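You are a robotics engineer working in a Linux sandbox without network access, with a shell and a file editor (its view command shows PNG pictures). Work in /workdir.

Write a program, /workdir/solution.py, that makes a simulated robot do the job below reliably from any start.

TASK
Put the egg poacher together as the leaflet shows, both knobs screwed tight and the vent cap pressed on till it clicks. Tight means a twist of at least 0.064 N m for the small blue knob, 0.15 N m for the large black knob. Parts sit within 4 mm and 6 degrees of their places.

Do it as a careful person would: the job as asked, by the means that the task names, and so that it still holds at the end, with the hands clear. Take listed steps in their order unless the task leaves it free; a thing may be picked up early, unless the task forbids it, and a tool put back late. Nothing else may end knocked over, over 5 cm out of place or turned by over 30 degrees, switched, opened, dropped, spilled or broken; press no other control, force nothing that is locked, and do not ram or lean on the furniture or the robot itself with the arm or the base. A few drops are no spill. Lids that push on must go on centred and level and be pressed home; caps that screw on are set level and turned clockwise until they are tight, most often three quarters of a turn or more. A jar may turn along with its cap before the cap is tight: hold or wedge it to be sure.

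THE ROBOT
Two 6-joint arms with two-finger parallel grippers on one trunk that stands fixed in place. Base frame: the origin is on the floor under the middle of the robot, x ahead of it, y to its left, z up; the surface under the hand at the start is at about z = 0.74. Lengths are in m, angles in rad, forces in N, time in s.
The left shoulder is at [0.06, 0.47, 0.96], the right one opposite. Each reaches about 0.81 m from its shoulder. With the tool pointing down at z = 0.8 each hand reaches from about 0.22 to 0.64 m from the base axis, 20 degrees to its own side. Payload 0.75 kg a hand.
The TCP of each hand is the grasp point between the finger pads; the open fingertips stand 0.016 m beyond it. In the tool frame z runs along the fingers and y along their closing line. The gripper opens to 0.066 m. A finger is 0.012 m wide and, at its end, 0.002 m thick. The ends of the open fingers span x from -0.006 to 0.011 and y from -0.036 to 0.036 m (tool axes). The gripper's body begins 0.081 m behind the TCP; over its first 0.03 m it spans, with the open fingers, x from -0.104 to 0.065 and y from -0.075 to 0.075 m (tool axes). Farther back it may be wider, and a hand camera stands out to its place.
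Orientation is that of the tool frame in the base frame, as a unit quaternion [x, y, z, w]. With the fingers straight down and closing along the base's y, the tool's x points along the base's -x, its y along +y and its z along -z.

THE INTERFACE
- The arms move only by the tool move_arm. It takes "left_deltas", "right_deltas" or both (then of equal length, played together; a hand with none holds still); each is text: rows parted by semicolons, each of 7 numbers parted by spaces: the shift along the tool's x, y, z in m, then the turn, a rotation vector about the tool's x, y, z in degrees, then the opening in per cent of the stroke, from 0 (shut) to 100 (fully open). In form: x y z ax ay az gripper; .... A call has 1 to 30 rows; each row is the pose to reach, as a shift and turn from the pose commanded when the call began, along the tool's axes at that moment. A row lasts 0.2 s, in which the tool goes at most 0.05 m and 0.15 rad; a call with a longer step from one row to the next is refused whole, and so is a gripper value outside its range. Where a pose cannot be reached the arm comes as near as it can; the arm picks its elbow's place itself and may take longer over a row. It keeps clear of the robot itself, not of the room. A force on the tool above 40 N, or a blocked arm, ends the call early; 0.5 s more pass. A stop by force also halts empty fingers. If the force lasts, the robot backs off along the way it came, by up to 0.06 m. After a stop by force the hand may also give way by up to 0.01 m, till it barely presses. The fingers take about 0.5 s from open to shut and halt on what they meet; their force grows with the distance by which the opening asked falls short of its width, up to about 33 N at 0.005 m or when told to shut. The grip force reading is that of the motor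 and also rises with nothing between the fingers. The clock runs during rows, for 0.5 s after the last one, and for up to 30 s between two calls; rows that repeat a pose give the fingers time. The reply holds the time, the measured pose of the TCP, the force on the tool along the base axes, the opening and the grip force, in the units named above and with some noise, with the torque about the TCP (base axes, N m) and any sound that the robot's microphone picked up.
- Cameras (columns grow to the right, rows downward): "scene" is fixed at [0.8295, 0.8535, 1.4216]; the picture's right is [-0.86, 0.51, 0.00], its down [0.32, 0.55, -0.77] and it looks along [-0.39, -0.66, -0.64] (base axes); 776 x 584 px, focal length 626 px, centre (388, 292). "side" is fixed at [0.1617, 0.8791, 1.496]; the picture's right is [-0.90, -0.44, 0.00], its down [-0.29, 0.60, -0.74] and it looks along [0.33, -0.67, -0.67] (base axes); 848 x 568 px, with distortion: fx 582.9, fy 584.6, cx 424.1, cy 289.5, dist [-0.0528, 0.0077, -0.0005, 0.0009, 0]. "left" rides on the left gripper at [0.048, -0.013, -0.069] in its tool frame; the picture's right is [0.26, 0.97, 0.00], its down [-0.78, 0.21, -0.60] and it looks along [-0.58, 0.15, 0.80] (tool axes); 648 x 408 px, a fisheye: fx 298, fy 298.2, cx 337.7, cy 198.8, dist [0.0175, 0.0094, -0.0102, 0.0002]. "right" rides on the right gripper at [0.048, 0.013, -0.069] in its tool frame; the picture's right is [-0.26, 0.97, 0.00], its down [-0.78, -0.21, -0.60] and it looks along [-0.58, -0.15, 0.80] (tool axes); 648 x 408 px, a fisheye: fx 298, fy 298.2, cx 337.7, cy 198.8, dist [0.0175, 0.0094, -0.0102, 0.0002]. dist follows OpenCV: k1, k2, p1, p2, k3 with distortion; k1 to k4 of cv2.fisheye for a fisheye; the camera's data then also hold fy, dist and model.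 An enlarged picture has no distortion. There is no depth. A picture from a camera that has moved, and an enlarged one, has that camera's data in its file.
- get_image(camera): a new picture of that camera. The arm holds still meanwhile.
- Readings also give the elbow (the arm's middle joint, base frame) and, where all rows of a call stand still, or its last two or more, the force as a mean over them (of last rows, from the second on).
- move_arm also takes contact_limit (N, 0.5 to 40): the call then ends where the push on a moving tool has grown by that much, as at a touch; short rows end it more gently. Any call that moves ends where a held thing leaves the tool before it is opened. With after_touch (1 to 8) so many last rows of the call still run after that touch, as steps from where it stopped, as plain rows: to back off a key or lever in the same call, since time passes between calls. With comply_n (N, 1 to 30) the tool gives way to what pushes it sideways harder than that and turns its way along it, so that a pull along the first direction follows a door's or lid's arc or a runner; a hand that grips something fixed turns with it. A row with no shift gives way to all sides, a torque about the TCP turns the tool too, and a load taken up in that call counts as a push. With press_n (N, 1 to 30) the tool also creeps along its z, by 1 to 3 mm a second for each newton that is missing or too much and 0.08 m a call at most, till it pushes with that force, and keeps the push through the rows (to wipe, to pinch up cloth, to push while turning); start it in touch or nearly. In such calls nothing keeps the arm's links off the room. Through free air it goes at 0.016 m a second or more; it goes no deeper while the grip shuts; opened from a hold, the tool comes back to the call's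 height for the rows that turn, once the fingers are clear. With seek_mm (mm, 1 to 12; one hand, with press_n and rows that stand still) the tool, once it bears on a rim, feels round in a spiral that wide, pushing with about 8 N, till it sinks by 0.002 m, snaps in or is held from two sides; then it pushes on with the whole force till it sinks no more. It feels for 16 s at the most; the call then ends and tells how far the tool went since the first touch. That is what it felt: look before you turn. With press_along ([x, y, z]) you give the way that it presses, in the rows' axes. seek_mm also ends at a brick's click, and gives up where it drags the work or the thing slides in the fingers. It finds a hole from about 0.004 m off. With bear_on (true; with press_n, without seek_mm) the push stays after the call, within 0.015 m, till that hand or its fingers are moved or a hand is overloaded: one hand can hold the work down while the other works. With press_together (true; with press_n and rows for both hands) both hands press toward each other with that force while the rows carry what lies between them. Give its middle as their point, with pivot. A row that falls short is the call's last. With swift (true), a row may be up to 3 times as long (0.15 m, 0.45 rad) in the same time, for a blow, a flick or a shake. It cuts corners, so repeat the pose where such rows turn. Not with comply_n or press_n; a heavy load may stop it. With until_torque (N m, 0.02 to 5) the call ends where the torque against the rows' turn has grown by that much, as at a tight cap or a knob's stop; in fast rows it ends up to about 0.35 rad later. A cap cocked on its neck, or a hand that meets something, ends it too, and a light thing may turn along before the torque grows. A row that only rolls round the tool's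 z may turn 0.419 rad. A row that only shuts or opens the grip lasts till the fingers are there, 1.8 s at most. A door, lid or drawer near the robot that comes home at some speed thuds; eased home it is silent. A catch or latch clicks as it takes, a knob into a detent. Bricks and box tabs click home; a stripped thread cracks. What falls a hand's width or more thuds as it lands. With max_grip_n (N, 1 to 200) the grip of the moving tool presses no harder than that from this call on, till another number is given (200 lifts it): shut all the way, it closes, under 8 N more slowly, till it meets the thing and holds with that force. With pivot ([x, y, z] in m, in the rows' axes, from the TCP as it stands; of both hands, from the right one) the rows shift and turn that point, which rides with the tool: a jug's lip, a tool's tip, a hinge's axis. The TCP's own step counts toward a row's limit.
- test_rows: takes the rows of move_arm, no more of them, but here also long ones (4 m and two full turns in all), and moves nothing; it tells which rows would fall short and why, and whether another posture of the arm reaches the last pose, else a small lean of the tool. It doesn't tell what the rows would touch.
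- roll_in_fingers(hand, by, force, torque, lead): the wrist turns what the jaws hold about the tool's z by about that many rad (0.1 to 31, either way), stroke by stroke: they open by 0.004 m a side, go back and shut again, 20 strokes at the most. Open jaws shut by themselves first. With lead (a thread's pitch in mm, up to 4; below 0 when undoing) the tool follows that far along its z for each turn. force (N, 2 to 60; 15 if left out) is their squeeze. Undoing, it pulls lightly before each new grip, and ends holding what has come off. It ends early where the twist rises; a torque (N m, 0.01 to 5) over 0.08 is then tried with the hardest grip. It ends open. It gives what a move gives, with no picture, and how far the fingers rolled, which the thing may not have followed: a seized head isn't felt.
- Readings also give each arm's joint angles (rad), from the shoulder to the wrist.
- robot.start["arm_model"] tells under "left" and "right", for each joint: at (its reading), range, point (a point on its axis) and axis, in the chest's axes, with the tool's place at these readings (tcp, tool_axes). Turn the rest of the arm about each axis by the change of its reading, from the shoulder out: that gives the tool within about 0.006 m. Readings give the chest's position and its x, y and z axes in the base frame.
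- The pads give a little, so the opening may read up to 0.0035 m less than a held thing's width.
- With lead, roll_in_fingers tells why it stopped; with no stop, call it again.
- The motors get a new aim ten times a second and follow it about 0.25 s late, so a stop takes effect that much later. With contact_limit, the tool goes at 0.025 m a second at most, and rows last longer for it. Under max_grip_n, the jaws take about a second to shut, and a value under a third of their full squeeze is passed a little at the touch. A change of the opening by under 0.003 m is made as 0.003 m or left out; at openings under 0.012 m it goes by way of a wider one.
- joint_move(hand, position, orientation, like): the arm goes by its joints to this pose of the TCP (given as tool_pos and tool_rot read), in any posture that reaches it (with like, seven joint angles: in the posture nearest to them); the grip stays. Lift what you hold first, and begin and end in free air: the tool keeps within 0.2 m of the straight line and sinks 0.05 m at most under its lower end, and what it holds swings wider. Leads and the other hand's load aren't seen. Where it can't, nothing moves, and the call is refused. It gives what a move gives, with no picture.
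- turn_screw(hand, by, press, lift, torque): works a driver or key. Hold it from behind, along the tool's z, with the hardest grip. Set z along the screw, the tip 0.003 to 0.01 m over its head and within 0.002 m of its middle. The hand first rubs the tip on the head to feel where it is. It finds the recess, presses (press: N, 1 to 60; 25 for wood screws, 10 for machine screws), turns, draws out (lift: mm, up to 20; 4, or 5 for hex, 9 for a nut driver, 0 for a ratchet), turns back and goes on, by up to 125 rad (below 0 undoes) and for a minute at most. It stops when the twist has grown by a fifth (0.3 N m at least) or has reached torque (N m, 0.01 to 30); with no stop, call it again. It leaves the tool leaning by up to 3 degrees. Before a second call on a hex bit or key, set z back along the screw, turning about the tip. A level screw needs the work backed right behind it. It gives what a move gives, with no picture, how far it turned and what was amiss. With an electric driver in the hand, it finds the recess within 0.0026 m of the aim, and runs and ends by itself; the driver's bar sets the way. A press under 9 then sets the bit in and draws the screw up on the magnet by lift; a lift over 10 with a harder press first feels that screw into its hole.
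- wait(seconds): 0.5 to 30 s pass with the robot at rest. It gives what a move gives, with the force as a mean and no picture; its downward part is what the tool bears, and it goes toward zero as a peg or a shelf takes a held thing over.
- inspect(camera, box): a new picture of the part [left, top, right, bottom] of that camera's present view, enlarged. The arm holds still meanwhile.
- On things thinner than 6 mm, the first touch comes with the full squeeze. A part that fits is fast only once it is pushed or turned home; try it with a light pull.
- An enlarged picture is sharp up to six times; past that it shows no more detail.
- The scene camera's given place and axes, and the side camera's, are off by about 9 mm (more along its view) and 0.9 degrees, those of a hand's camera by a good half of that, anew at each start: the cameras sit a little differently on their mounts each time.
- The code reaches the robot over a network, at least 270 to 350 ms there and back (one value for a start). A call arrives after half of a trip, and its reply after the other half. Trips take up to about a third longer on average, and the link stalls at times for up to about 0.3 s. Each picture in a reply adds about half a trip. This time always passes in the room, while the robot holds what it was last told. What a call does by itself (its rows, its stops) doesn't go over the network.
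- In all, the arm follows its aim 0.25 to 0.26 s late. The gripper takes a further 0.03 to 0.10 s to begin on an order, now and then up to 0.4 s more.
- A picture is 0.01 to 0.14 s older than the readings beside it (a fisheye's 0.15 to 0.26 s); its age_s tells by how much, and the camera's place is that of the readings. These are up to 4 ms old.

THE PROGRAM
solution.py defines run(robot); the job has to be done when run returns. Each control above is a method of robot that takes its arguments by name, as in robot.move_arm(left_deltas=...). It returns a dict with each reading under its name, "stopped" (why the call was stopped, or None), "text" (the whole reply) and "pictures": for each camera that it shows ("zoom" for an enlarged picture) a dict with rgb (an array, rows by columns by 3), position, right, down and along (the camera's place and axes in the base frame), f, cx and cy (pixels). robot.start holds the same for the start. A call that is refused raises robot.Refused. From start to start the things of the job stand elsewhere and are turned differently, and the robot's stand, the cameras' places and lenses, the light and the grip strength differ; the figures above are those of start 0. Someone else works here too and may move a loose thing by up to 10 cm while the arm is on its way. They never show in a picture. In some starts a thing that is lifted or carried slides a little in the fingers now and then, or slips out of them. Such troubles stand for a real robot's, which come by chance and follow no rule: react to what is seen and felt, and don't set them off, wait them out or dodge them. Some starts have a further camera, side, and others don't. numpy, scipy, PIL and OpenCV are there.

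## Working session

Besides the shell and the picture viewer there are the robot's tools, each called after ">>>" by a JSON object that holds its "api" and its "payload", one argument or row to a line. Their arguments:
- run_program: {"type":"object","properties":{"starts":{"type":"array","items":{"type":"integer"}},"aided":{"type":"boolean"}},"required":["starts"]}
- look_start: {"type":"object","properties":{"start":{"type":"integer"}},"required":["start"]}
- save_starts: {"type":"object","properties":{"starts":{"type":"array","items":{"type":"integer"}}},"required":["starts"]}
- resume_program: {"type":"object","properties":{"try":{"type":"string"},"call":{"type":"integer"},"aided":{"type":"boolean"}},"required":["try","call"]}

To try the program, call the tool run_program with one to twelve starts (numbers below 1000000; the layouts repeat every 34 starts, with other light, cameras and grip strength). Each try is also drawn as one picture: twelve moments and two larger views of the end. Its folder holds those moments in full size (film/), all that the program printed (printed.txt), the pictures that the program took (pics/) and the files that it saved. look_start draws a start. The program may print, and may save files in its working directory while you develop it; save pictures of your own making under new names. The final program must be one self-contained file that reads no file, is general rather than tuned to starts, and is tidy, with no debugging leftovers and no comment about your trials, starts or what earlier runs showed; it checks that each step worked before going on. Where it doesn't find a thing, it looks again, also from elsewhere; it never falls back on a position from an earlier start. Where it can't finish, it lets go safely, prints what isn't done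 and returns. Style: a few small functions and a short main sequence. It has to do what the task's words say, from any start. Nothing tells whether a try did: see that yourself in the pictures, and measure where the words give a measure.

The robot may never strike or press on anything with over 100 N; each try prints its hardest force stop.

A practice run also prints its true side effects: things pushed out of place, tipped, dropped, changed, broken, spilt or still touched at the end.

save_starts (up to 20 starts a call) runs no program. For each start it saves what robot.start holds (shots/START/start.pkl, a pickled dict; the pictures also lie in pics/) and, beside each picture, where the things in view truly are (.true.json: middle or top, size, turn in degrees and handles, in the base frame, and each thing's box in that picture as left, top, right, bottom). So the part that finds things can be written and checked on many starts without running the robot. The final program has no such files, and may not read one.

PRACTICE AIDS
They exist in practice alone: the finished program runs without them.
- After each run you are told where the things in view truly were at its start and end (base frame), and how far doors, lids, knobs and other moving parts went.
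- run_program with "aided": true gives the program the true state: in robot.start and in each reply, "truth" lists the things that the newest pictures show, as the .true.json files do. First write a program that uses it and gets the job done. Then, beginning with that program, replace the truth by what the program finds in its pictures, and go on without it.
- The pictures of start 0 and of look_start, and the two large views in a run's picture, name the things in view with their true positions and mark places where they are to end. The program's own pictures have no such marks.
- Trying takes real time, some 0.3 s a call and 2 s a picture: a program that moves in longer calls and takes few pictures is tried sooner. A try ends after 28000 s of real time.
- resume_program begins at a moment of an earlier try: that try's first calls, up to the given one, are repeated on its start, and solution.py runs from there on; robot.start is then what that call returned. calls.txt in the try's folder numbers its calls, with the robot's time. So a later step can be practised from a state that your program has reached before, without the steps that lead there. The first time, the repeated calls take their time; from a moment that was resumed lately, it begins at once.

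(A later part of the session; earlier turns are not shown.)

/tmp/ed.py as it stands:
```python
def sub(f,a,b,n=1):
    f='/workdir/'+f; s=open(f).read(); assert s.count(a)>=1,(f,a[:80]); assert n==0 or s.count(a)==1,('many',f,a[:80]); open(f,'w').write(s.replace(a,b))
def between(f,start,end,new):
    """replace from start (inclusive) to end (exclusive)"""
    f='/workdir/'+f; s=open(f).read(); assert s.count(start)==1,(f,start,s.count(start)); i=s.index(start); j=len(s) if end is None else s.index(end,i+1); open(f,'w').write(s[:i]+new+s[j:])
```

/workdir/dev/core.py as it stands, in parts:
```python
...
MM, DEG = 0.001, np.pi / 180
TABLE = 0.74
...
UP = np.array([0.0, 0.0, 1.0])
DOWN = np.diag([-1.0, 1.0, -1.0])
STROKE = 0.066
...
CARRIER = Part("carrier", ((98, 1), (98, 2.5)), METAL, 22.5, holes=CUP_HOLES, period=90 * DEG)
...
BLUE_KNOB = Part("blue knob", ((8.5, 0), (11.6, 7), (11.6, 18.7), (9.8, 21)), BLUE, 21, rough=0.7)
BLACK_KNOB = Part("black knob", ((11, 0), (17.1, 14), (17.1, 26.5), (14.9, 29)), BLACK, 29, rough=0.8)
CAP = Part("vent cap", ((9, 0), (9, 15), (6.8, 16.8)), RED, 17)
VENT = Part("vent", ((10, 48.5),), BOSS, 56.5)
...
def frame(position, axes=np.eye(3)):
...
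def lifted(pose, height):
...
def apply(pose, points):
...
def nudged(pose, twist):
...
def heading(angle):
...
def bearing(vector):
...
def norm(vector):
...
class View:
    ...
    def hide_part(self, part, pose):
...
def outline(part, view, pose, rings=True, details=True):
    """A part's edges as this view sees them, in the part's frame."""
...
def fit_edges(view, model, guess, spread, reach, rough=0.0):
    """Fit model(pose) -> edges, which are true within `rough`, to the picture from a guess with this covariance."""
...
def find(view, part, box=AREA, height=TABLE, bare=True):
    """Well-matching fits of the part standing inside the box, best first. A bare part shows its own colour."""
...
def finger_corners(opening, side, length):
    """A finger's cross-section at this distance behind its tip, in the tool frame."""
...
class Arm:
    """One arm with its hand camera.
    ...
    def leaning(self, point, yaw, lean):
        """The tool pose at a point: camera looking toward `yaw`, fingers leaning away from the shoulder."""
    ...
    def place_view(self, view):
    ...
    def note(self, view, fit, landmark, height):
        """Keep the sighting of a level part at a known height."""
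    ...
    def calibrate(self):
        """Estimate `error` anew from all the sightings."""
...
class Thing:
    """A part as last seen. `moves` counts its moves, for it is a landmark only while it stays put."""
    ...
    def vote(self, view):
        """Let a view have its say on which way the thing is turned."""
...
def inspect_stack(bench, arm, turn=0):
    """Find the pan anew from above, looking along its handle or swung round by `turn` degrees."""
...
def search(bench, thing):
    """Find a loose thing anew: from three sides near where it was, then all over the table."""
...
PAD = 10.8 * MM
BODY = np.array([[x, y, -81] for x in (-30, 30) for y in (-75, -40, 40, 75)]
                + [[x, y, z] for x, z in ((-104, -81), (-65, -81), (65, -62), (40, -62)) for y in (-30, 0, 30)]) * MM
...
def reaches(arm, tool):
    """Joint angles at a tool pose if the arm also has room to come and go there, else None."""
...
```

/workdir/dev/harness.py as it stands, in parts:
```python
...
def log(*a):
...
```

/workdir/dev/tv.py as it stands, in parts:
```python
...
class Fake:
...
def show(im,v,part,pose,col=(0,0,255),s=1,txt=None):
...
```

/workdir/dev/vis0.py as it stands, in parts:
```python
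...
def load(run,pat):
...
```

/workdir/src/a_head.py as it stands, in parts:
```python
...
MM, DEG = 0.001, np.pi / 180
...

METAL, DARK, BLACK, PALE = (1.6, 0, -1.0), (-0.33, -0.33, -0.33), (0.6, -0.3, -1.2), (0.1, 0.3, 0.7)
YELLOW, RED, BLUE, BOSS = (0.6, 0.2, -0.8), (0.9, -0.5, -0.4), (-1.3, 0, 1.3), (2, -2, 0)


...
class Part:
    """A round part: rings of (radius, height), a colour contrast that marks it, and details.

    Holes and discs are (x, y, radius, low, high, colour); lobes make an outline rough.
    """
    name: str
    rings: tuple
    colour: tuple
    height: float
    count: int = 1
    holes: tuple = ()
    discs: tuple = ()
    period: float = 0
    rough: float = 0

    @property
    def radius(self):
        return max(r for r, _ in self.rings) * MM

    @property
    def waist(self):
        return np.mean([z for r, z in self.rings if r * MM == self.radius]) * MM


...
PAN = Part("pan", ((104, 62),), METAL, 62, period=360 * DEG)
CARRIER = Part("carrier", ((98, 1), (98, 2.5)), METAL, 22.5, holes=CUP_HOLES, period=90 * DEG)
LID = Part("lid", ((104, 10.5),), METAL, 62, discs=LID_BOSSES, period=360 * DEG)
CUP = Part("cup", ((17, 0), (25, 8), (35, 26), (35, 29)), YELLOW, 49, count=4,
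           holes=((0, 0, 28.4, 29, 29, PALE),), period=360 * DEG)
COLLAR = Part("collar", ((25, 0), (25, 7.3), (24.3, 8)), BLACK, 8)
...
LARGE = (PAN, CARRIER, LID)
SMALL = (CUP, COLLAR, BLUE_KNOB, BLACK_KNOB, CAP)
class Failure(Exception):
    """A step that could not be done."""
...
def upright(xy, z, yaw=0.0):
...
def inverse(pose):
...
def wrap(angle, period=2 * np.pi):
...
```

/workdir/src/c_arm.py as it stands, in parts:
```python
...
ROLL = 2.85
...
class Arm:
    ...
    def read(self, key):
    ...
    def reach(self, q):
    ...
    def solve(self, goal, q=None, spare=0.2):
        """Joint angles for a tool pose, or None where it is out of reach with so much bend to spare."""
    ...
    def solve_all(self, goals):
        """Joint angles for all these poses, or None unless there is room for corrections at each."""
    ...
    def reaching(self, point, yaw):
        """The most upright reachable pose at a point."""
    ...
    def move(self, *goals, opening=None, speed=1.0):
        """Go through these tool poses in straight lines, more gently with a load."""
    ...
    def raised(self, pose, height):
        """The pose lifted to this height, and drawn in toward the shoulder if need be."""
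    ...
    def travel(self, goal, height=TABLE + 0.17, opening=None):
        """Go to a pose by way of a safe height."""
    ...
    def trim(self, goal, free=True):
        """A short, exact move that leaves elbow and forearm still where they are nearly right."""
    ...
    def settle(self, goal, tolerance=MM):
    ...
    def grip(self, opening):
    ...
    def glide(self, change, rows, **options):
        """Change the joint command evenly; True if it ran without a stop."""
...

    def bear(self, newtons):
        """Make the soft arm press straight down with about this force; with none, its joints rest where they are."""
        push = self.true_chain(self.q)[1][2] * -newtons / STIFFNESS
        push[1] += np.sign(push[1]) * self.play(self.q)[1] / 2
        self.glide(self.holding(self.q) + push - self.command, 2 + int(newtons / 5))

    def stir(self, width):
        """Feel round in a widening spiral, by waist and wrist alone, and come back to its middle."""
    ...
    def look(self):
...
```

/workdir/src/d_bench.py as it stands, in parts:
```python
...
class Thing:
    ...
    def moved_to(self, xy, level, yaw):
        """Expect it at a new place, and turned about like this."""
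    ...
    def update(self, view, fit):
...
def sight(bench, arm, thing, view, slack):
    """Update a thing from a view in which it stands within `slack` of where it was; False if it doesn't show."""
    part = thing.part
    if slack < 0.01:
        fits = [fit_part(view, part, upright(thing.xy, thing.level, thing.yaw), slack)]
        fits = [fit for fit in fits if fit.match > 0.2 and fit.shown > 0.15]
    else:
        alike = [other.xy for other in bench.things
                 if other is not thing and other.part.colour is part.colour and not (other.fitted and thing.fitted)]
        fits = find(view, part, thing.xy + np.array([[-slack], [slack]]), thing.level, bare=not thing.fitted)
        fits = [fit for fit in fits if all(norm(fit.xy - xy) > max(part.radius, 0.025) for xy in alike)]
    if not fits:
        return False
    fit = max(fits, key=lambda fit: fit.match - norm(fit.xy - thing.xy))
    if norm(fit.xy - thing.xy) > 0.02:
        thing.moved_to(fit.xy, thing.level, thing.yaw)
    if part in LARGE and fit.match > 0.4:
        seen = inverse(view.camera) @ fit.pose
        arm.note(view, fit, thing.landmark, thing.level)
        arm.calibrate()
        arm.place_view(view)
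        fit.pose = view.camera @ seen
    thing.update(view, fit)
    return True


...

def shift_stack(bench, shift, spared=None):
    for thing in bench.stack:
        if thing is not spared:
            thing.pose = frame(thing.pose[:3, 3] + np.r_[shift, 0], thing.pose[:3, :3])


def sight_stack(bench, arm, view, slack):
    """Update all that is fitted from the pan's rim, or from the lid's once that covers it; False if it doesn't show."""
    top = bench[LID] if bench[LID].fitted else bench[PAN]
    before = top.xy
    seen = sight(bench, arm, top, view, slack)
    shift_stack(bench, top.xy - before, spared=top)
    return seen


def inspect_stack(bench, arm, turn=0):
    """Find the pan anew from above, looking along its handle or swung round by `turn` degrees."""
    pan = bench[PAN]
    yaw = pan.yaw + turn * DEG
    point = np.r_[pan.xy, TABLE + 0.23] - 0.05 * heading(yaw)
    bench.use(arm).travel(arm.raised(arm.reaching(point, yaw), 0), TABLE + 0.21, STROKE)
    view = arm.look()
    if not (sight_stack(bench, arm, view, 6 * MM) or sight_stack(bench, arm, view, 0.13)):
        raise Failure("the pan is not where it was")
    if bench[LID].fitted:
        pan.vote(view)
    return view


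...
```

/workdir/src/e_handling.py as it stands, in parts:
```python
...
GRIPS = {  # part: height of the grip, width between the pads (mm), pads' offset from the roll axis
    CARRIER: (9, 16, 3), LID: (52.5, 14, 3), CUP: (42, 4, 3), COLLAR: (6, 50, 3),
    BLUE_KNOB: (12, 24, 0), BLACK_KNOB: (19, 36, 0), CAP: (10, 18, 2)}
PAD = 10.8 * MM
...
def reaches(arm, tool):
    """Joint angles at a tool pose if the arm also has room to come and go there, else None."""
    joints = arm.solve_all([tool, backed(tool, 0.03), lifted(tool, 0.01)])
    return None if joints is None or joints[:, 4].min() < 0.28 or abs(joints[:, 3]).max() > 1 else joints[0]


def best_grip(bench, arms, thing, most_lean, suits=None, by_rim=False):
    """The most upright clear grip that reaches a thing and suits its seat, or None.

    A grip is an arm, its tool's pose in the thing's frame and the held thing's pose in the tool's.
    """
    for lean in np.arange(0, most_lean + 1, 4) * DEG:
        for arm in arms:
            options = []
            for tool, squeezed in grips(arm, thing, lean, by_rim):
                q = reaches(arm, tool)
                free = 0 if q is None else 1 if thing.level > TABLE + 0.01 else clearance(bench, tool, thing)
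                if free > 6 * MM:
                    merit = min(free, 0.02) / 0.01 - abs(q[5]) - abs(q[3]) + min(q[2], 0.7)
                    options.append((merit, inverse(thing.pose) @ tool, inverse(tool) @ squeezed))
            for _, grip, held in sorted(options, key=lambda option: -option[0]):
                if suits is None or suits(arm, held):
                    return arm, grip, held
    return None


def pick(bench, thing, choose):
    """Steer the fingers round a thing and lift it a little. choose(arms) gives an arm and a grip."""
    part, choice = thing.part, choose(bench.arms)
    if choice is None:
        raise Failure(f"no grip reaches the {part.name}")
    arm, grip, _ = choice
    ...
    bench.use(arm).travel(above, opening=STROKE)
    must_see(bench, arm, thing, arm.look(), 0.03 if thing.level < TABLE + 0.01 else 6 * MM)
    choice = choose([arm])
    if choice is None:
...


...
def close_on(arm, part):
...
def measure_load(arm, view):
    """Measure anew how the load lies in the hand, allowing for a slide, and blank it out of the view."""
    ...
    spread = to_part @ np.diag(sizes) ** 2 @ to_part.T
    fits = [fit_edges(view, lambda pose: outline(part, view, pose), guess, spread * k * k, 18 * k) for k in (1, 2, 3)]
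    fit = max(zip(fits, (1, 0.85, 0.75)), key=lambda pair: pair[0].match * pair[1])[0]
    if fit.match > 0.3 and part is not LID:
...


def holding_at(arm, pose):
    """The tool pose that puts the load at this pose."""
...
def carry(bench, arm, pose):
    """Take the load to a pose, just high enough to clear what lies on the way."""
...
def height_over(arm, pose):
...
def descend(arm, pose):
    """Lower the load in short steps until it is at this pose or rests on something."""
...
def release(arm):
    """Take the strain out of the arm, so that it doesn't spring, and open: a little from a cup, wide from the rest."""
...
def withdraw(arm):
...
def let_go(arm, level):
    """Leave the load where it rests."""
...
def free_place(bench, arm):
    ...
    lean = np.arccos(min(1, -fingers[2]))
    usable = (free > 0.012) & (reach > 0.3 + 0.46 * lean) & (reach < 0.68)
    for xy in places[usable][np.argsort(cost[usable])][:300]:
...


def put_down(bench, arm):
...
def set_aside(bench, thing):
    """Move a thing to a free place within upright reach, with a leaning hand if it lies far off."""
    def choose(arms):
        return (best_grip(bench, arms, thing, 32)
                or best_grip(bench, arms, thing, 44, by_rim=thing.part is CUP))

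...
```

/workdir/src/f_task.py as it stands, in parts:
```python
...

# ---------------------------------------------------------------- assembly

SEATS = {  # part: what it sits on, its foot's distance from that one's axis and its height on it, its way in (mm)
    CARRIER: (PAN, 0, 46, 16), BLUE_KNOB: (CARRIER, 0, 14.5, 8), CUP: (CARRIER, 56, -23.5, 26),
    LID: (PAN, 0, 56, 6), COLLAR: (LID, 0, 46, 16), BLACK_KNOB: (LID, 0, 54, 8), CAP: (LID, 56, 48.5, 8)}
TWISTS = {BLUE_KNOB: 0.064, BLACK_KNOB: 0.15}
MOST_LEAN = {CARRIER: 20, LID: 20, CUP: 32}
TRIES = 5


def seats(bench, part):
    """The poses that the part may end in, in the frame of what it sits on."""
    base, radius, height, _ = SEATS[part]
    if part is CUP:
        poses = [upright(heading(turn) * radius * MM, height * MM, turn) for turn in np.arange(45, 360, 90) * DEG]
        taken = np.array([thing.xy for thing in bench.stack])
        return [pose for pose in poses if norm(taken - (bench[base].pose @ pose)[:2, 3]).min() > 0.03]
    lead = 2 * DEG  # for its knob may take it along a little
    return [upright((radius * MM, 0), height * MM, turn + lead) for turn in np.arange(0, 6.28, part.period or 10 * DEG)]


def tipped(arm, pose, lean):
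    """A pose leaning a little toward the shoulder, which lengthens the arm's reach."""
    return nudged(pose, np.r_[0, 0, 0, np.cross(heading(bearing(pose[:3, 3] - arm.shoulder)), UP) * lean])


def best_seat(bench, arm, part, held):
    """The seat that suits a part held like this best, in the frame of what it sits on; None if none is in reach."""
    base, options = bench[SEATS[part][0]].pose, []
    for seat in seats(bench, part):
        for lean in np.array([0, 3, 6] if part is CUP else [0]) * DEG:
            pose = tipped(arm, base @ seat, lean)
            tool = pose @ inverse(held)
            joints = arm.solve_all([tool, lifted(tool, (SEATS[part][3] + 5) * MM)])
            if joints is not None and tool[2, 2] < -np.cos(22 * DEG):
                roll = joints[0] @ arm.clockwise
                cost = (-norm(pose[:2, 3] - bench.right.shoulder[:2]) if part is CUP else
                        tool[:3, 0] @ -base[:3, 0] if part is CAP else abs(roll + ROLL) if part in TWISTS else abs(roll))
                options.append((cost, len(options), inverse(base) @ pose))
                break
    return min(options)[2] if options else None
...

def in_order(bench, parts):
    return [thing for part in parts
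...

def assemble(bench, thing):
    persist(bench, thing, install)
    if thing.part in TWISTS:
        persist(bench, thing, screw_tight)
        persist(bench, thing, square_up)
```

```bash
cd /workdir; export OMP_NUM_THREADS=1; cat > /tmp/r2.py <<'E'
import sys; sys.path.insert(0,'/workdir/dev')
from tv import *
Arm.calibrate_mount=lambda *a:None
a=Arm(Fake(0),'left')
for z in (0.012,0.04):
  for lean in range(0,64,8):
    ok=[]
    for r in np.arange(0.3,0.85,0.005):
        p=np.r_[a.shoulder[:2]+r*heading(np.array(-0.6))[:2],TABLE+z]
        tool=a.leaning(p,-0.6,lean*DEG)@frame([0,0,-PAD])
        if reaches(a,tool) is not None: ok.append(r)
    body=[apply(a.leaning(p,-0.6+t,lean*DEG)@frame([0,0,-PAD]),BODY)[:,2].min()-TABLE for t in (0,np.pi)]
    print(z,lean,ok and (round(ok[0],3),round(ok[-1],3)),'formula %.3f'%(0.3+0.46*lean*DEG),'body',np.round(body,3)*1000)
E
python3 /tmp/r2.py; grep -h "Trying" runs/019_*/printed.txt | sort | uniq -c; cat dev/mock.py | head -70; cat dev/mockall.sh
```

```text
0.012 0 (np.float64(0.3), np.float64(0.595)) formula 0.300 body [85. 85.]
0.012 8 (np.float64(0.3), np.float64(0.62)) formula 0.364 body [75. 88.]
0.012 16 (np.float64(0.395), np.float64(0.65)) formula 0.428 body [64. 72.]
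0.012 24 (np.float64(0.5), np.float64(0.675)) formula 0.493 body [52. 54.]
0.012 32 (np.float64(0.59), np.float64(0.695)) formula 0.557 body [39. 35.]
0.012 40 (np.float64(0.675), np.float64(0.715)) formula 0.621 body [26. 15.]
0.012 48 [] formula 0.685 body [12. -4.]
0.012 56 [] formula 0.750 body [ -1. -23.]
0.04 0 (np.float64(0.3), np.float64(0.595)) formula 0.300 body [113. 113.]
0.04 8 (np.float64(0.3), np.float64(0.625)) formula 0.364 body [103. 116.]
0.04 16 (np.float64(0.35), np.float64(0.655)) formula 0.428 body [ 92. 100.]
0.04 24 (np.float64(0.47), np.float64(0.68)) formula 0.493 body [80. 82.]
0.04 32 (np.float64(0.57), np.float64(0.705)) formula 0.557 body [67. 63.]
0.04 40 (np.float64(0.66), np.float64(0.725)) formula 0.621 body [54. 43.]
0.04 48 (np.float64(0.735), np.float64(0.74)) formula 0.685 body [40. 24.]
0.04 56 [] formula 0.750 body [27.  5.]
      1 Trying again, as a move was refused (row 1 steps farther than a row can; nothing moved).
      2 Trying again, as a pose is out of the left arm's reach.
      2 Trying again, as no grip reaches the black knob.
      1 Trying again, as no grip reaches the cup.
      3 Trying again, as no grip reaches the vent cap.
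     13 Trying again, as the black knob is not as it was.
      9 Trying again, as the blue knob is not as it was.
      1 Trying again, as the collar is not as it was.
      2 Trying again, as the cup is not as it was.
      1 Trying again, as the lid doesn't show.
      2 Trying again, as the lid is nowhere in sight.
      1 Trying again, as the pan is not as it was.
      1 Trying again, as the place of the lid doesn't show.
      1 Trying again, as the right arm was stopped: stopped in row 3 (right hand): the force on the tool passed its limit at 52 N (the readings are from after the stop); the commanded pose is now the measured one.
      1 Trying again, as the right arm was stopped: stopped in row 3 (right hand): the force on the tool passed its limit at 60 N (the readings are from after the stop); the commanded pose is now the measured one.
      5 Trying again, as the vent cap doesn't click.
      2 Trying again, as the vent cap is not as it was.
      2 Trying again, as the vent cap is out of reach now.
"""Kinematic dry run of the planning on all layouts: python3 dev/mock.py [starts]"""
import sys,time,traceback; sys.path.insert(0,'/workdir/dev')
import core; from tv import *; import plot
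N={v:k for k,v in P.items()}
class W: pass
def setup(i,jitter=0):
    b=Bench(Fake(i%34)); rng=np.random.default_rng(i); W.rows=0; W.calls=0; W.looks=0; W.log=[]; W.b=b; W.minclear=(1,'')
    b.things=[Thing(P[n],upright(c,TABLE,y)) for n,c,y in layout(i) if n in P]
    for part in LARGE+SMALL:
        if not any(t.part is part for t in b.things): b.things.append(Thing(part,upright((.3,-.6+.06*SMALL.index(part)),TABLE)))
    for k in range(jitter):
        t=b.things[rng.integers(len(b.things))]
        for _ in range(50):
            old=t.pose; t.pose=upright(t.xy+heading(rng.uniform(0,7))[:2]*rng.uniform(.03,.1),TABLE,t.yaw)
            if gap(t.footprint,b.footprints(t))>.005 and t.xy[0]-t.part.radius>.2 and t.xy[0]+t.part.radius<(.72 if t.xy[1]>-.1 else .8) and min(norm(t.xy-a.shoulder[:2]) for a in b.arms)<max(.68,min(norm(old[:2,3]-a.shoulder[:2]) for a in b.arms)): break
            t.pose=old
    g=np.stack(np.meshgrid(*(np.arange(*s,.01) for s in AREA.T),indexing='ij'),-1).reshape(-1,2); ys=np.vstack([t.footprint for t in b.things])
    b.places=g; b.room=np.minimum.reduce([g[:,0]-.195,.72-g[:,0]+.08*(g[:,1]<-.15),(ys[:,1]+ys[:,2]).max()+.03-g[:,1],g[:,1]-(ys[:,1]-ys[:,2]).min()+.05])
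    for a in b.arms: a.reading={'stopped':None,'text':'',a.name+'_opening':STROKE}; a.q=a.command=a.solve(overlook(a,*PARKING)); a.turned=0
    return b
def send(self,commands,opening=None,**o):
    assert len(commands)<=30; W.rows+=len(commands); W.calls+=1; self.asked=self.asked if opening is None else opening
    P_=[self.chain(c)[0] for c in [self.command]+list(commands)]
    for a,b in zip(P_,P_[1:]):
        t=twist_between(a,b); assert norm(t[:3])<.15 and norm(t[3:])<.45,t
        if self.load and self.load.part not in TWISTS and (norm(t[:3])>.048 or norm(t[3:])>.145): W.log.append('SWIFT%.3f/%.2f'%(norm(t[:3]),norm(t[3:])))
    for c in commands:
        T=self.chain(c)[0]
        if self.load and (o.get('swift') or 0): W.log.append('SWIFT')
        if self.load and self.asked==0 and self.load.part is not PAN:
            pose=T@self.held
            for t in W.b.things:
                if t is not self.load and not t.fitted:
                    for x,y,r,top in t.footprint:
                        d=max(norm(pose[:2,3]-[x,y])-r-self.load.part.radius,pose[2,3]-top)
                        if d<W.minclear[0]: W.minclear=(d,f'{self.load.part.name} vs {t.part.name}')
    self.q=self.command=commands[-1].copy(); self.sag=np.zeros(6)
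    self.reading={'stopped':None,'text':'click',self.name+'_opening':max(self.asked,GRIPS[self.load.part][1]*MM if self.load else 0)}
    if 'until_torque' in o:
        self.turned+=1
        if self.turned%10 in(9,0): self.reading['stopped']='torque'
Arm.play=lambda s,q:np.zeros(6); Arm.send=send; Arm.bear=lambda s,n:s.send([s.command]*2); Thing.vote=lambda *a:None; core.close_on=lambda a,p:a.grip(0)
class V:
    def hide_part(s,*a): pass
def look(s): W.looks+=1; return V()
Arm.look=look; core.sight=lambda *a:True; core.measure_load=lambda a,v:v
_pd=core.put_down
def pd(b,a):
    t=a.load; o=t.xy; lean=np.degrees(np.arccos(-a.tool[2,2])); _pd(b,a); W.log.append('%s:%s(%d)%dcm'%(a.name[0],'rim' if t.part is CUP and a.held[2,3]<.045 else N[t.part],lean,100*norm(t.xy-o)))
core.put_down=pd
_of=core.offer
def of(b,a):
    l0=np.degrees(np.arccos(min(1,-a.tool[2,2]))); s=_of(b,a); lean=np.degrees(np.arccos(min(1,-a.tool[2,2])))
    if max(l0,lean)>4 or (a.name=='right')!=(a.load.part in(LID,COLLAR,BLACK_KNOB,CAP)): W.log.append('>%s:%s(%d/%d)'%(a.name[0],N[a.load.part],l0,lean))
    return s
core.offer=of
def pr(*a):
    tb=traceback.extract_tb(sys.exc_info()[2]); W.log.append('['+a[0][17:]+' @'+'>'.join(f.name for f in tb[1:])+']')
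core.print=pr
if __name__=='__main__':
    ims=[]
    for i in map(int,sys.argv[1:]) if sys.argv[1:] else range(34):
        b=setup(i,0 if i<34 else 3); t0=time.time(); im=plot.base(str(i))
        for t in b.things: plot.draw(im,N[t.part],t.xy,t.yaw,1)
        try:
            persist(b,b[PAN],bring_pan)
            for t in b.things: plot.draw(im,N[t.part],t.xy,t.yaw)
            W.log.append('|')
            for t in in_order(b,SEATS): assemble(b,t)
        except Failure as e: W.log.append('FAIL '+str(e))
cd /workdir; export OMP_NUM_THREADS=1; a=${1:-0}
timeout 400 python3 dev/mock.py $(seq $((a+17)) $((a+33))) > /tmp/m2.txt 2>&1 &
timeout 400 python3 dev/mock.py $(seq $a $((a+16))) > /tmp/m1.txt 2>&1; wait; cat /tmp/m1.txt /tmp/m2.txt | sed 's/>l:cup(1) //g; s/ looks//' | cut -c1-${2:-300}
```

```bash
cd /workdir; export OMP_NUM_THREADS=1; cat /tmp/jump.py; python3 /tmp/jump.py runs/017_* runs/019_* 2>&1 | tail -40; grep -l "no grip\|out of reach now" runs/019_*/printed.txt
```

```text
import pickle,sys,glob,numpy as np
np.set_printoptions(precision=0,suppress=True,linewidth=200)
for run in sorted(sum((glob.glob(f'/workdir/runs/{a}_*') for a in sys.argv[1:]),[])):
    try: L=pickle.load(open(run+'/log.pkl','rb'))
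    except: continue
    last={}; hands=None
    for name,k,r in L:
        if 'left_tool_pos' in r: hands=np.array([r['left_tool_pos'],r['right_tool_pos']])
        T=r.get('truth') or []
        if isinstance(T,dict): T=T['things']
        for t in T:
            if 'cup' in t['name'] and 'carrier' not in t['name']: continue
            c=np.array(t['centre']); n=t['name']
            if n in last and np.linalg.norm(c-last[n][0])>0.01:
                d=min(np.linalg.norm(hands-c,axis=1).min(),np.linalg.norm(last[n][1]-last[n][0],axis=1).min())
                if d>0.12 and 'pan' not in n or d>0.2: print(run[-12:],r.get('n'),n,last[n][0]*1000,c*1000,'yaw',last[n][2],t['yaw'],'d %.2f'%d)
            last[n]=(c,hands,t['yaw'])
runs/019_start13/printed.txt
runs/019_start16/printed.txt
runs/019_start2/printed.txt
runs/019_start21/printed.txt
```

```bash
cd /workdir; export OMP_NUM_THREADS=1; python3 /tmp/jump.py 017 018 019 2>&1 | cut -c1-150| tail -30; for s in 13 16 2 21; do echo == $s; grep -B1 -A1 "no grip\|out of reach now" runs/019_start$s/printed.txt | cut -c1-120 | head -9; done
```

```text
s/019_start0 161 large black knob [208. -26. 759.] [196.  -8. 754.] yaw -48.0 -134.0 d 0.16
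== 13
[204] TROUBLE at main>assemble>persist
Trying again, as no grip reaches the vent cap.
[264] TROUBLE at 
Trying again, as no grip reaches the vent cap.
[330] TROUBLE at 
Trying again, as no grip reaches the vent cap.
[401] GAVE UP the vent cap could not be handled
== 16
Trying again, as no grip reaches the cup.
[289] TROUBLE at 
== 2
[175] TROUBLE at main>assemble>persist
Trying again, as the vent cap is out of reach now.
[200] TROUBLE at 
Trying again, as the vent cap is out of reach now.
[209] TROUBLE at 
== 21
[150] TROUBLE at 
Trying again, as no grip reaches the black knob.
[157] TROUBLE at 
Trying again, as no grip reaches the black knob.
[164] GAVE UP the black knob could not be handled
```

```bash
cd /workdir; export OMP_NUM_THREADS=1; cat > /tmp/jump2.py <<'E'
import pickle,sys,glob,numpy as np
np.set_printoptions(precision=0,suppress=True,linewidth=200)
S=np.array([[.06,.47],[.06,-.47]])
for run in sorted(sum((glob.glob(f'/workdir/runs/{a}_*') for a in sys.argv[1:]),[])):
    try: L=pickle.load(open(run+'/log.pkl','rb'))
    except: continue
    last={}; op=None
    for name,k,r in L:
        if 'left_tool_pos' in r: hands=np.array([r['left_tool_pos'],r['right_tool_pos']])
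        T=r.get('truth') or []
        if isinstance(T,dict): T=T['things']
        for t in T:
            c=np.array(t['centre']); n=t['name']
            if 'cup' in n and 'carrier' not in n:
                n='cup'; prev=last.get('cups',[])
                continue
            if n in last and np.linalg.norm(c-last[n][0])>0.015 and abs(c[2]-last[n][0][2])<0.002 and c[2]<0.775 and 'pan' not in n and np.linalg.norm(hands-c,axis=1).min()>0.06:
                print(run[-12:],r.get('n'),n[-12:],last[n][0][:2]*1000,c[:2]*1000,'reach',np.linalg.norm(S-last[n][0][:2],axis=1).min().round(3),np.linalg.norm(S-c[:2],axis=1).min().round(3),'yaw',last[n][2],t['yaw'],'hand d %.2f'%np.linalg.norm(hands-c,axis=1).min())
            last[n]=(c,None,t['yaw'])
E
python3 /tmp/jump2.py 017 018 019; grep -h "vent cap\|ASIDE" runs/019_start13/log.txt | cut -c1-130 | head -16;  grep -h "vent cap\|ASIDE" runs/019_start2/log.txt | cut -c1-130 | head -12
```

```text
s/019_start0 78  heat collar [ 298. -385.] [ 319. -336.] reach 0.253 0.292 yaw -69.0 -69.0 hand d 0.08
s/019_start0 79  heat collar [ 319. -336.] [ 329. -312.] reach 0.292 0.312 yaw -69.0 -69.0 hand d 0.10
/019_start21 149 e black knob [ 704. -697.] [ 758. -709.] reach 0.683 0.738 yaw -36.0 -34.0 hand d 0.10
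[29]    vent cap err [-1.8  2.5 -0.3]
[92] SET ASIDE collar [ 639.9 -390.8] err [-4.1  1.2  0. ]
[207]  sight r vent cap slack 30 True m 0.44 s 1.00 err [-3.   2.3  2. ] 
[209]  sight r vent cap slack 5 True m 0.48 s 1.00 err [-4.1  2.2  3.5] 
[211]  sight r vent cap slack 2 True m 0.72 s 1.00 err [-5.1  2.6  5.3] 
[218]  load r vent cap open 16.7 m 0.92/0.92/0.92 s 0.73 change [-0.1  0.5  0.4 -0.2 -0.6  0.3] err [-4.6  3.2  4.1]
[218] PICKED right vent cap lean 12
[220]  load r vent cap open 16.7 m 0.89/0.87/0.89 s 0.71 change [ 0.1  0.  -0.3  0.1 -0.7 -0. ] err [-4.9  2.2  4.6]
[226] SET ASIDE vent cap [ 612.8 -460.6] err [-4.2  2.4  0.5]
[228]  sight r vent cap slack 30 True m 0.53 s 1.00 err [-1.9  2.   0.4] 
[230]  sight r vent cap slack 5 True m 0.29 s 1.00 err [-3.3  2.1  2.8] 
[232]  sight r vent cap slack 2 True m 0.72 s 1.00 err [-4.5  2.2  4.8] 
[237]  load r vent cap open 16.7 m 0.81/0.82/0.82 s 0.67 change [ 0.2  0.4 -0.6 -0.5  0.5  0.1] err [-4.7  2.3  5.3]
[237] PICKED right vent cap lean 1
[239]  load r vent cap open 16.7 m 0.84/0.85/0.84 s 0.67 change [ 0.1  0.  -0.1  0.   0.2  0. ] err [-4.7  2.1  5.4]
[245] SET ASIDE vent cap [ 610.  -457.4] err [-5.   2.6  0.5]
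[29]    vent cap err [-5.7 -0.3 -0.3]
[50] SET ASIDE blue knob [362.3 177.9] err [ 2.3 -1.1  0.5]
[178]  sight r vent cap slack 30 True m 0.62 s 1.00 err [-6.5 -0.3  2.6] 
[180]  sight r vent cap slack 5 True m 0.88 s 1.00 err [-8.1  0.2  3.2] 
[182]  sight r vent cap slack 2 True m 0.89 s 1.00 err [-8.1  0.3  2.6] 
[190]  load r vent cap open 16.5 m 0.83/0.81/0.79 s 0.71 change [ 0.2  0.3  0.5  0.  -0.  -0.1] err [-7.9 -0.   2.5]
[190] PICKED right vent cap lean 31
[192]  load r vent cap open 16.5 m 0.81/0.80/0.79 s 0.71 change [-0.2 -0.   0.2  0.1 -0.1 -0.1] err [-7.3  0.4  2.2]
[198] SET ASIDE vent cap [ 649.5 -509.5] err [-7.5  0.5  0.5]
[200]  sight r vent cap slack 30 True m 0.27 s 1.00 err [ 0.9 -1.   0.5] 
[203]  sight r vent cap slack 130 True m 0.50 s 1.00 err [-4.8 -0.   1.8] 
[205]  sight r vent cap slack 130 True m 0.74 s 1.00 err [-10.5  -1.    1.3] 
```

```bash
cd /workdir; python3 - <<'E'
import sys; sys.path.insert(0,'/tmp')
from ed import *
f='src/a_head.py'
sub(f,'''METAL, DARK, BLACK, PALE = (1.6, 0, -1.0), (-0.33, -0.33, -0.33), (0.6, -0.3, -1.2), (0.1, 0.3, 0.7)
YELLOW, RED, BLUE, BOSS = (0.6, 0.2, -0.8), (0.9, -0.5, -0.4), (-1.3, 0, 1.3), (2, -2, 0)
''','''METAL, RIM, BOSS, PALE = (1.6, 0, -1.0), (1.6, 0, -1.6), (2, -2, 0), (0.1, 0.3, 0.7)
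DARK, BLACK = (-0.33, -0.33, -0.33), (0.6, -0.3, -1.2)
YELLOW, RED, BLUE = (0.6, 0.2, -0.8), (0.9, -0.5, -0.4), (-1.3, 0, 1.3)
''')
sub(f,'LID = Part("lid", ((104, 10.5),), METAL,','LID = Part("lid", ((104, 10.5),), RIM,')

f='src/d_bench.py'
sub(f,'''    @property
    def landmark(self):''','''    @property
    def aloft(self):
        return self.level > TABLE + 0.01

    @property
    def landmark(self):''')
between(f,'        alike = [other.xy','def shift_stack','''        alike = [other.xy for other in bench.things if norm(other.xy - thing.xy) > 0.02
                 and (other.part.colour is part.colour or {part, other.part} <= set(LARGE))]
        box = thing.xy + np.array([[-slack], [slack]])
        fits = find(view, part, box, thing.level, bare=not (thing.fitted or thing.aloft))
        fits = [fit for fit in fits if all(norm(fit.xy - xy) > max(part.radius, 0.025) for xy in alike)]
    if not fits:
        return False
    fit = max(fits, key=lambda fit: fit.match - norm(fit.xy - thing.xy))
    if norm(fit.xy - thing.xy) > 0.02:
        thing.moved_to(fit.xy, thing.level, thing.yaw)
    if part in LARGE and fit.match > 0.4 and not (part is LID and thing.aloft):
        seen = inverse(view.camera) @ fit.pose
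        arm.note(view, fit, thing.landmark, thing.level)
        arm.calibrate()
        arm.place_view(view)
        fit.pose = view.camera @ seen
    thing.update(view, fit)
    return True


def must_see(bench, arm, thing, view, slack):
    yaw = thing.yaw
    seen = sight(bench, arm, thing, view, slack)
    if not seen or (thing.part in (PAN, CUP) and abs(wrap(thing.yaw - yaw)) > 25 * DEG):
        raise Failure(f"the {thing.part.name} is not as it was")


''')
between(f,'def sight_stack','def inspect_stack','''def sight_stack(bench, arm, view, slack):
    """Update all that is fitted from the topmost of pan, lid and collar; False if that doesn't show."""
    top = next(bench[part] for part in (COLLAR, LID, PAN) if bench[part].fitted)
    for thing in bench.stack:
        if thing.part in SMALL and thing.level > top.level:
            view.hide_part(thing.part, thing.pose)
    before = top.xy
    seen = sight(bench, arm, top, view, slack)
    shift_stack(bench, top.xy - before, spared=top)
    if top.part is COLLAR:
        lid = bench[LID]
        lid.pose = upright(top.xy, top.pose[2, 3] - top.level + lid.level, lid.yaw)
    return seen


''')

f='src/e_handling.py'
sub(f,'CAP: (10, 18, 2)}','CAP: (9, 18, 2)}')
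sub(f,'joints[:, 4].min() < 0.28 or','joints[:, 4].min() < 0.17 or')
sub(f,'1 if thing.level > TABLE + 0.01 else clearance','1 if thing.aloft else clearance')
sub(f,'0.03 if thing.level < TABLE + 0.01 else 6 * MM)','6 * MM if thing.aloft else 0.03)')
sub(f,'''    fits = [fit_edges(view, lambda pose: outline(part, view, pose), guess, spread * k * k, 18 * k) for k in (1, 2, 3)]
''','''    fits = [fit_edges(view, lambda pose: outline(part, view, pose), guess, spread * k * k, 18 * k, part.rough * MM)
            for k in (1, 2, 3)]
''')
sub(f,'(reach > 0.3 + 0.46 * lean) & (reach < 0.68)','(reach > 0.25 + 0.46 * lean) & (reach < 0.74)')
sub(f,'best_grip(bench, arms, thing, 44, by_rim=thing.part is CUP))','best_grip(bench, arms, thing, 56, by_rim=thing.part is CUP))')
E
bash dev/build.sh; python3 /tmp/r2.py
```

```text
0.012 0 (np.float64(0.3), np.float64(0.595)) formula 0.300 body [85. 85.]
0.012 8 (np.float64(0.3), np.float64(0.62)) formula 0.364 body [75. 88.]
0.012 16 (np.float64(0.345), np.float64(0.65)) formula 0.428 body [64. 72.]
0.012 24 (np.float64(0.45), np.float64(0.675)) formula 0.493 body [52. 54.]
0.012 32 (np.float64(0.55), np.float64(0.695)) formula 0.557 body [39. 35.]
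0.012 40 (np.float64(0.64), np.float64(0.715)) formula 0.621 body [26. 15.]
0.012 48 (np.float64(0.72), np.float64(0.73)) formula 0.685 body [12. -4.]
0.012 56 [] formula 0.750 body [ -1. -23.]
0.04 0 (np.float64(0.3), np.float64(0.595)) formula 0.300 body [113. 113.]
0.04 8 (np.float64(0.3), np.float64(0.625)) formula 0.364 body [103. 116.]
0.04 16 (np.float64(0.3), np.float64(0.655)) formula 0.428 body [ 92. 100.]
0.04 24 (np.float64(0.41), np.float64(0.68)) formula 0.493 body [80. 82.]
0.04 32 (np.float64(0.525), np.float64(0.705)) formula 0.557 body [67. 63.]
0.04 40 (np.float64(0.62), np.float64(0.725)) formula 0.621 body [54. 43.]
0.04 48 (np.float64(0.705), np.float64(0.74)) formula 0.685 body [40. 24.]
0.04 56 [] formula 0.750 body [27.  5.]
```

```bash
cd /workdir; python3 - <<'E'
import sys; sys.path.insert(0,'/tmp')
from ed import *
sub('src/e_handling.py','(reach > 0.25 + 0.46 * lean) & (reach < 0.74)','(reach > max(0.3, 0.17 + 0.62 * lean)) & (reach < 0.74)')
f='src/f_task.py'
between(f,'# ---------------------------------------------------------------- assembly','def in_order','''# ---------------------------------------------------------------- assembly

SEATS = {  # part: what it sits on, its foot's distance from that one's axis and its height on it, its way in (mm)
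    CARRIER: (PAN, 0, 46, 16), BLUE_KNOB: (CARRIER, 0, 14.5, 8), CUP: (CARRIER, 56, -23.5, 26),
    LID: (PAN, 0, 56, 6), COLLAR: (LID, 0, 46, 16), BLACK_KNOB: (LID, 0, 54, 8), CAP: (VENT, 0, 48.5, 8)}
TWISTS = {BLUE_KNOB: 0.064, BLACK_KNOB: 0.15}
MOST_LEAN = {CUP: 32, BLUE_KNOB: 0, BLACK_KNOB: 0}
TRIES = 5


def seats(bench, part):
    """The poses that the part may end in."""
    base, radius, height, _ = SEATS[part]
    if part is CUP:
        poses = [upright(heading(turn) * radius * MM, height * MM, turn) for turn in np.arange(45, 360, 90) * DEG]
    else:
        poses = [upright((0, 0), height * MM, turn) for turn in np.arange(0, 6.28, part.period or 10 * DEG)]
    taken = [thing.xy for thing in bench.stack if thing.part is part]
    return [pose for pose in bench[base].pose @ np.array(poses) if all(norm(xy - pose[:2, 3]) > 0.03 for xy in taken)]


def tipped(arm, pose, lean):
    """A pose leaning a little toward the shoulder, which lengthens the arm's reach."""
    return nudged(pose, np.r_[0, 0, 0, np.cross(heading(bearing(pose[:3, 3] - arm.shoulder)), UP) * lean])


def awkwardness(bench, arm, part, seat, tool, roll):
    """Cups fill the left side first, the cap keeps the lid's middle in view and knobs need room to turn."""
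    if part is CUP:
        return -norm(seat[:2, 3] - bench.right.shoulder[:2])
    if part is CAP:
        return -tool[:3, 0] @ bench[VENT].pose[:3, 0]
    return abs(roll + ROLL) if part in TWISTS else abs(roll)


def best_seat(bench, arm, part, held):
    """The seat that suits a part held like this best; None if none is in reach."""
    options = []
    for seat in seats(bench, part):
        for lean in np.array([0, 3, 6] if part is CUP else [0]) * DEG:
            pose = tipped(arm, seat, lean)
            tool = pose @ inverse(held)
            joints = arm.solve_all([tool, lifted(tool, (SEATS[part][3] + 5) * MM)])
            if joints is not None and tool[2, 2] < -np.cos(24 * DEG):
                options.append((awkwardness(bench, arm, part, seat, tool, joints[0] @ arm.clockwise), len(options), pose))
                break
    return min(options)[2] if options else None


def fetch(bench, thing):
    """Take a thing in a grip that also reaches its seat; first bring it nearer if there is no such grip."""
    def choose(arms):
        return best_grip(bench, arms, thing, MOST_LEAN.get(thing.part, 20),
                         lambda arm, held: best_seat(bench, arm, thing.part, held) is not None)

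    for _ in range(4):
        choice = choose(bench.arms)
        if choice:
            break
        set_aside(bench, thing)
    if choice and thing.part in LARGE:
        for turn in (90, 0):
            inspect_stack(bench, choice[0], turn)
    elif choice and choice[0] is not bench.busy:
        inspect_stack(bench, choice[0])
    return pick(bench, thing, choose)


def sight_base(bench, arm, part, view):
    """Update what a part sits on, and with it all that is fitted; False if none of it shows."""
    base = bench[SEATS[part][0]]
    for cup in bench.stack:
        if cup.part is CUP and base.part is CARRIER:
            view.hide_part(CUP, cup.pose)
    seen = sight_stack(bench, arm, view, 3 * MM)
    if base.part is not PAN:
        base.vote(view)
    if base.part in (CARRIER, VENT):
        seen |= sight(bench, arm, base, view, 2 * MM)
    return seen


def seat_of_load(bench, arm):
    seat = best_seat(bench, arm, arm.load.part, arm.held)
    if seat is None:
        raise Failure(f"the seat of the {arm.load.part.name} is out of reach")
    return seat


def offer(bench, arm):
    """Hold the load just above the way in to its seat, steered by the camera; returns the seat's pose."""
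    part = arm.load.part
    base, way_in = bench[SEATS[part][0]], SEATS[part][3] * MM
    seen = part in LARGE
    if seen:
        shift_stack(bench, arm.landmarks.get(base.landmark, base.xy) - base.xy)
    carry(bench, arm, lifted(seat_of_load(bench, arm), way_in + 0.025))
    for height in (0.009, 0.004):
        view = measure_load(arm, arm.look())
        seen |= part in SMALL and sight_base(bench, arm, part, view)
        seat = seat_of_load(bench, arm)
        arm.settle(holding_at(arm, lifted(seat, way_in + height)), 0.7 * MM)
    if not seen:
        raise Failure(f"the {base.part.name} doesn't show")
    return seat


def sink(arm, newtons):
    """Bear down until the hand sinks no more."""
    for _ in range(5):
        before = arm.tool[2, 3]
        arm.bear(newtons)
        if arm.tool[2, 3] > before - 1.5 * MM:
            return


def feel_in(arm, width):
    """Bear lightly on the load and feel round for the way in."""
    sink(arm, 4)
    arm.stir(width)
    sink(arm, 4)


def lower(bench, arm, seat):
    """Lower the load into its seat, feeling round where it catches or might; True if it is down."""
    part = arm.load.part
    descend(arm, seat)
    for attempt, width in enumerate([3.5] if part is CAP else [4, 6, 8]):
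        if height_over(arm, seat) > 2.3 * MM or (part in (LID, CAP) and not attempt):
            feel_in(arm, width * MM)
    return height_over(arm, seat) < 3.3 * MM or "snap" in arm.heard


def start_thread(bench, arm, seat):
    """Set a knob on its stud and give it a first turn; True if it has caught, else it is turned back."""
    part = arm.load.part
    descend(arm, lifted(seat, 5 * MM))
    feel_in(arm, 3.5 * MM)
    arm.bear(10)
    before = arm.q @ arm.clockwise
    arm.roll(2 * ROLL, until_torque=0.1)
    arm.bear(0)
    sight_base(bench, arm, part, measure_load(arm, arm.look()))
    caught = norm((arm.tool @ arm.held)[:2, 3] - bench[SEATS[part][0]].xy) < 4.5 * MM
    if not caught:
        arm.roll(before - arm.q @ arm.clockwise - 0.1)
    return caught


def set_in(bench, arm):
    """Bring the load into its seat, offering it anew where it misses; returns the seat's pose."""
    part, arm.heard = arm.load.part, ""
    for _ in range(3):
        seat = offer(bench, arm)
        if (start_thread if part in TWISTS else lower)(bench, arm, seat):
            return seat
    raise Failure(f"the {part.name} doesn't go in")


def check_seated(bench, arm, thing):
    """Look from above whether a thing sits in its place."""
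    part = thing.part
    arm.move(arm.raised(arm.tool, max(thing.level + 0.11, TABLE + 0.2)), opening=STROKE)
    view = arm.look()
    must_see(bench, arm, thing, view, 3 * MM)
    view.hide_part(part, thing.pose)
    sight_base(bench, arm, part, view)
    if min(norm(seat[:2, 3] - thing.xy) for seat in seats(bench, part)) > 8 * MM:
        raise Failure(f"the {part.name} doesn't sit in its place")


def stirred_up(bench):
    for thing in bench.stack:
        thing.moved_to(thing.xy, thing.level, thing.yaw)


def install(bench, thing):
    arm = fetch(bench, thing)
    set_in(bench, arm)
    base, _, height, _ = SEATS[thing.part]
    flats = bearing(arm.tool[:, 0])
    let_go(arm, bench[base].level + height * MM)
    stirred_up(bench)
    if thing.part in TWISTS:
        thing.moved_to(bench[base].xy, thing.level, flats)
    else:
        check_seated(bench, arm, thing)
    thing.fitted = True


# ---------------------------------------------------------------- the knobs and the cap

def knob_grip(arm, knob, way=1):
    """The upright tool pose on a knob's flats with the most room to turn this way; None if there is none."""
    height = knob.level + (GRIPS[knob.part][0] + 1) * MM + PAD
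    tools = [upright(knob.xy, height, knob.yaw + turn) @ frame(0, DOWN) for turn in np.arange(0, 360, 90) * DEG]
    tools = [tool for tool in tools if arm.solve_all([tool]) is not None]
    return min(tools, key=lambda tool: way * arm.solve(tool) @ arm.clockwise, default=None)


def approach_knob(bench, knob, way=1):
    """Bring an open hand over a knob on its stud."""
    arm = next((arm for arm in (bench.busy, *bench.arms) if knob_grip(arm, knob) is not None), None)
    if arm is None:
        raise Failure(f"the {knob.part.name} is out of reach")
    if arm is not bench.busy:
        inspect_stack(bench, arm)
    arm.travel(arm.raised(lifted(knob_grip(arm, knob, way), 0.045), 0), opening=STROKE)
    base = bench[SEATS[knob.part][0]]
    if not sight_base(bench, arm, knob.part, arm.look()):
        raise Failure(f"the {base.part.name} doesn't show")
    knob.moved_to(base.xy, knob.level, knob.yaw)
    return arm


def turn_knob(bench, knob, angle, newtons, **options):
    """Take a knob, turn it clockwise while bearing on it, and open again; True if nothing stopped it."""
    arm = bench.busy
    tool = knob_grip(arm, knob, np.sign(angle))
    if tool is None:
        raise Failure(f"the {knob.part.name} is out of reach")
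    arm.move(tool)
    arm.settle(tool, 1.5 * MM)
    close_on(arm, knob.part)
    arm.bear(newtons)
    free = arm.roll(angle, **options)
    release(arm)
    shift_stack(bench, arm.tool[:2, 3] - knob.xy)
    knob.moved_to(knob.xy, knob.level, bearing(arm.tool[:, 0]))
    return free


def tighten(bench, knob):
    """Turn a knob slowly, bearing on it so that the work doesn't turn along; True if it is tight."""
    return not turn_knob(bench, knob, 1.2, 20, until_torque=TWISTS[knob.part] + 0.17)


def screw_tight(bench, knob):
    arm = approach_knob(bench, knob)
    for _ in range(16):
        if not turn_knob(bench, knob, 2 * ROLL, 12, until_torque=0.07) and tighten(bench, knob):
            withdraw(arm)
            return
    raise Failure(f"the {knob.part.name} doesn't get tight")


def skew(bench, knob):
    """How far the part under a knob is turned from the pan's handle."""
    base = bench[SEATS[knob.part][0]]
    stirred_up(bench)
    base.votes = 0.0
    for turn in (30, -30):
        sight_base(bench, bench.busy, knob.part, inspect_stack(bench, bench.busy, turn))
    return wrap(base.yaw - bench[PAN].yaw, base.part.period)


def fasten(bench, knob):
    """Screw a knob tight; then, with its weight taken off, turn the part under it until it lines up with the handle."""
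    screw_tight(bench, knob)
    for _ in range(4):
        angle = skew(bench, knob)
        if abs(angle) < 3 * DEG:
            return
        arm = approach_knob(bench, knob, np.sign(angle))
        turn_knob(bench, knob, angle, -4)
        if not tighten(bench, knob):
            raise Failure(f"the {knob.part.name} has come loose")
        withdraw(arm)
    raise Failure(f"the {SEATS[knob.part][0].name} doesn't line up with the handle")


def fingertips_on(arm, cap):
    """The tool pose with the shut fingertips on the middle of the cap's top."""
    top = cap.pose[:3, 3] + CAP.height * MM * UP
    axes = arm.reaching(top + 0.016 * UP, bearing(-arm.tool[:, 0]))[:3, :3]
    return frame(top, axes) @ frame(-finger_corners(0, 1, 0)[:2].mean(0))


def press_home(bench, cap):
    """Unless the cap has snapped on already, press on its top ever harder until it does."""
    arm = bench.busy
    if "snap" in arm.heard:
        return
    for height in (0.05, 0.02):
        arm.travel(arm.raised(lifted(fingertips_on(arm, cap), height), 0), opening=STROKE)
        must_see(bench, arm, cap, arm.look(), 3 * MM)
    arm.grip(0)
    arm.settle(lifted(fingertips_on(arm, cap), 4 * MM))
    arm.trim(fingertips_on(arm, cap), free=False)
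    for newtons in range(5, 50, 5):
        if "snap" not in arm.heard:
            sink(arm, newtons)
    arm.bear(0)
    withdraw(arm)
    if "snap" not in arm.heard:
        raise Failure("the vent cap doesn't click")


# ---------------------------------------------------------------- the job

def free_hand(bench):
    """Set down what the busy hand still holds and raise the open hand."""
    arm = bench.busy
    if arm.load and arm.read("opening") > 1.5 * MM:
        put_down(bench, arm)
    elif arm.asked == 0:
        release(arm)
    arm.load = None
    arm.move(arm.raised(arm.tool, TABLE + 0.2))


def persist(bench, thing, step):
    """Try a step on a thing several times; after a failure free the hand and find the thing anew."""
    for attempt in range(TRIES):
        try:
            if attempt:
                free_hand(bench)
                inspect_stack(bench, bench.busy) if thing.fitted else search(bench, thing)
            return step(bench, thing)
        except Failure as trouble:
            print(f"Trying again, as {trouble}.")
    raise Failure(f"the {thing.part.name} could not be handled")


''')
between(f,'def assemble',None,'''def assemble(bench, thing):
    if thing.part is CAP:
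        lid = bench[LID]
        bench.things.append(Thing(VENT, lid.pose @ frame([56 * MM, 0, 0]), lid.level, fitted=True))
    persist(bench, thing, install)
    if thing.part in TWISTS:
        persist(bench, thing, fasten)
    elif thing.part is CAP:
        persist(bench, thing, press_home)
''')
sub('src/c_arm.py','''    def bear(self, newtons):''','''    def roll(self, angle, **options):
        """Turn the hand clockwise by this angle, or as far as it goes; True if it ran without a stop."""
        now = self.q @ self.clockwise
        return self.glide(self.clockwise * (np.clip(now + angle, -ROLL, ROLL) - now), 30, **options)

    def bear(self, newtons):''')
E
bash dev/build.sh; python3 -c "
import sys; sys.path.insert(0,'dev'); import core"
```

```text
(no output)
```

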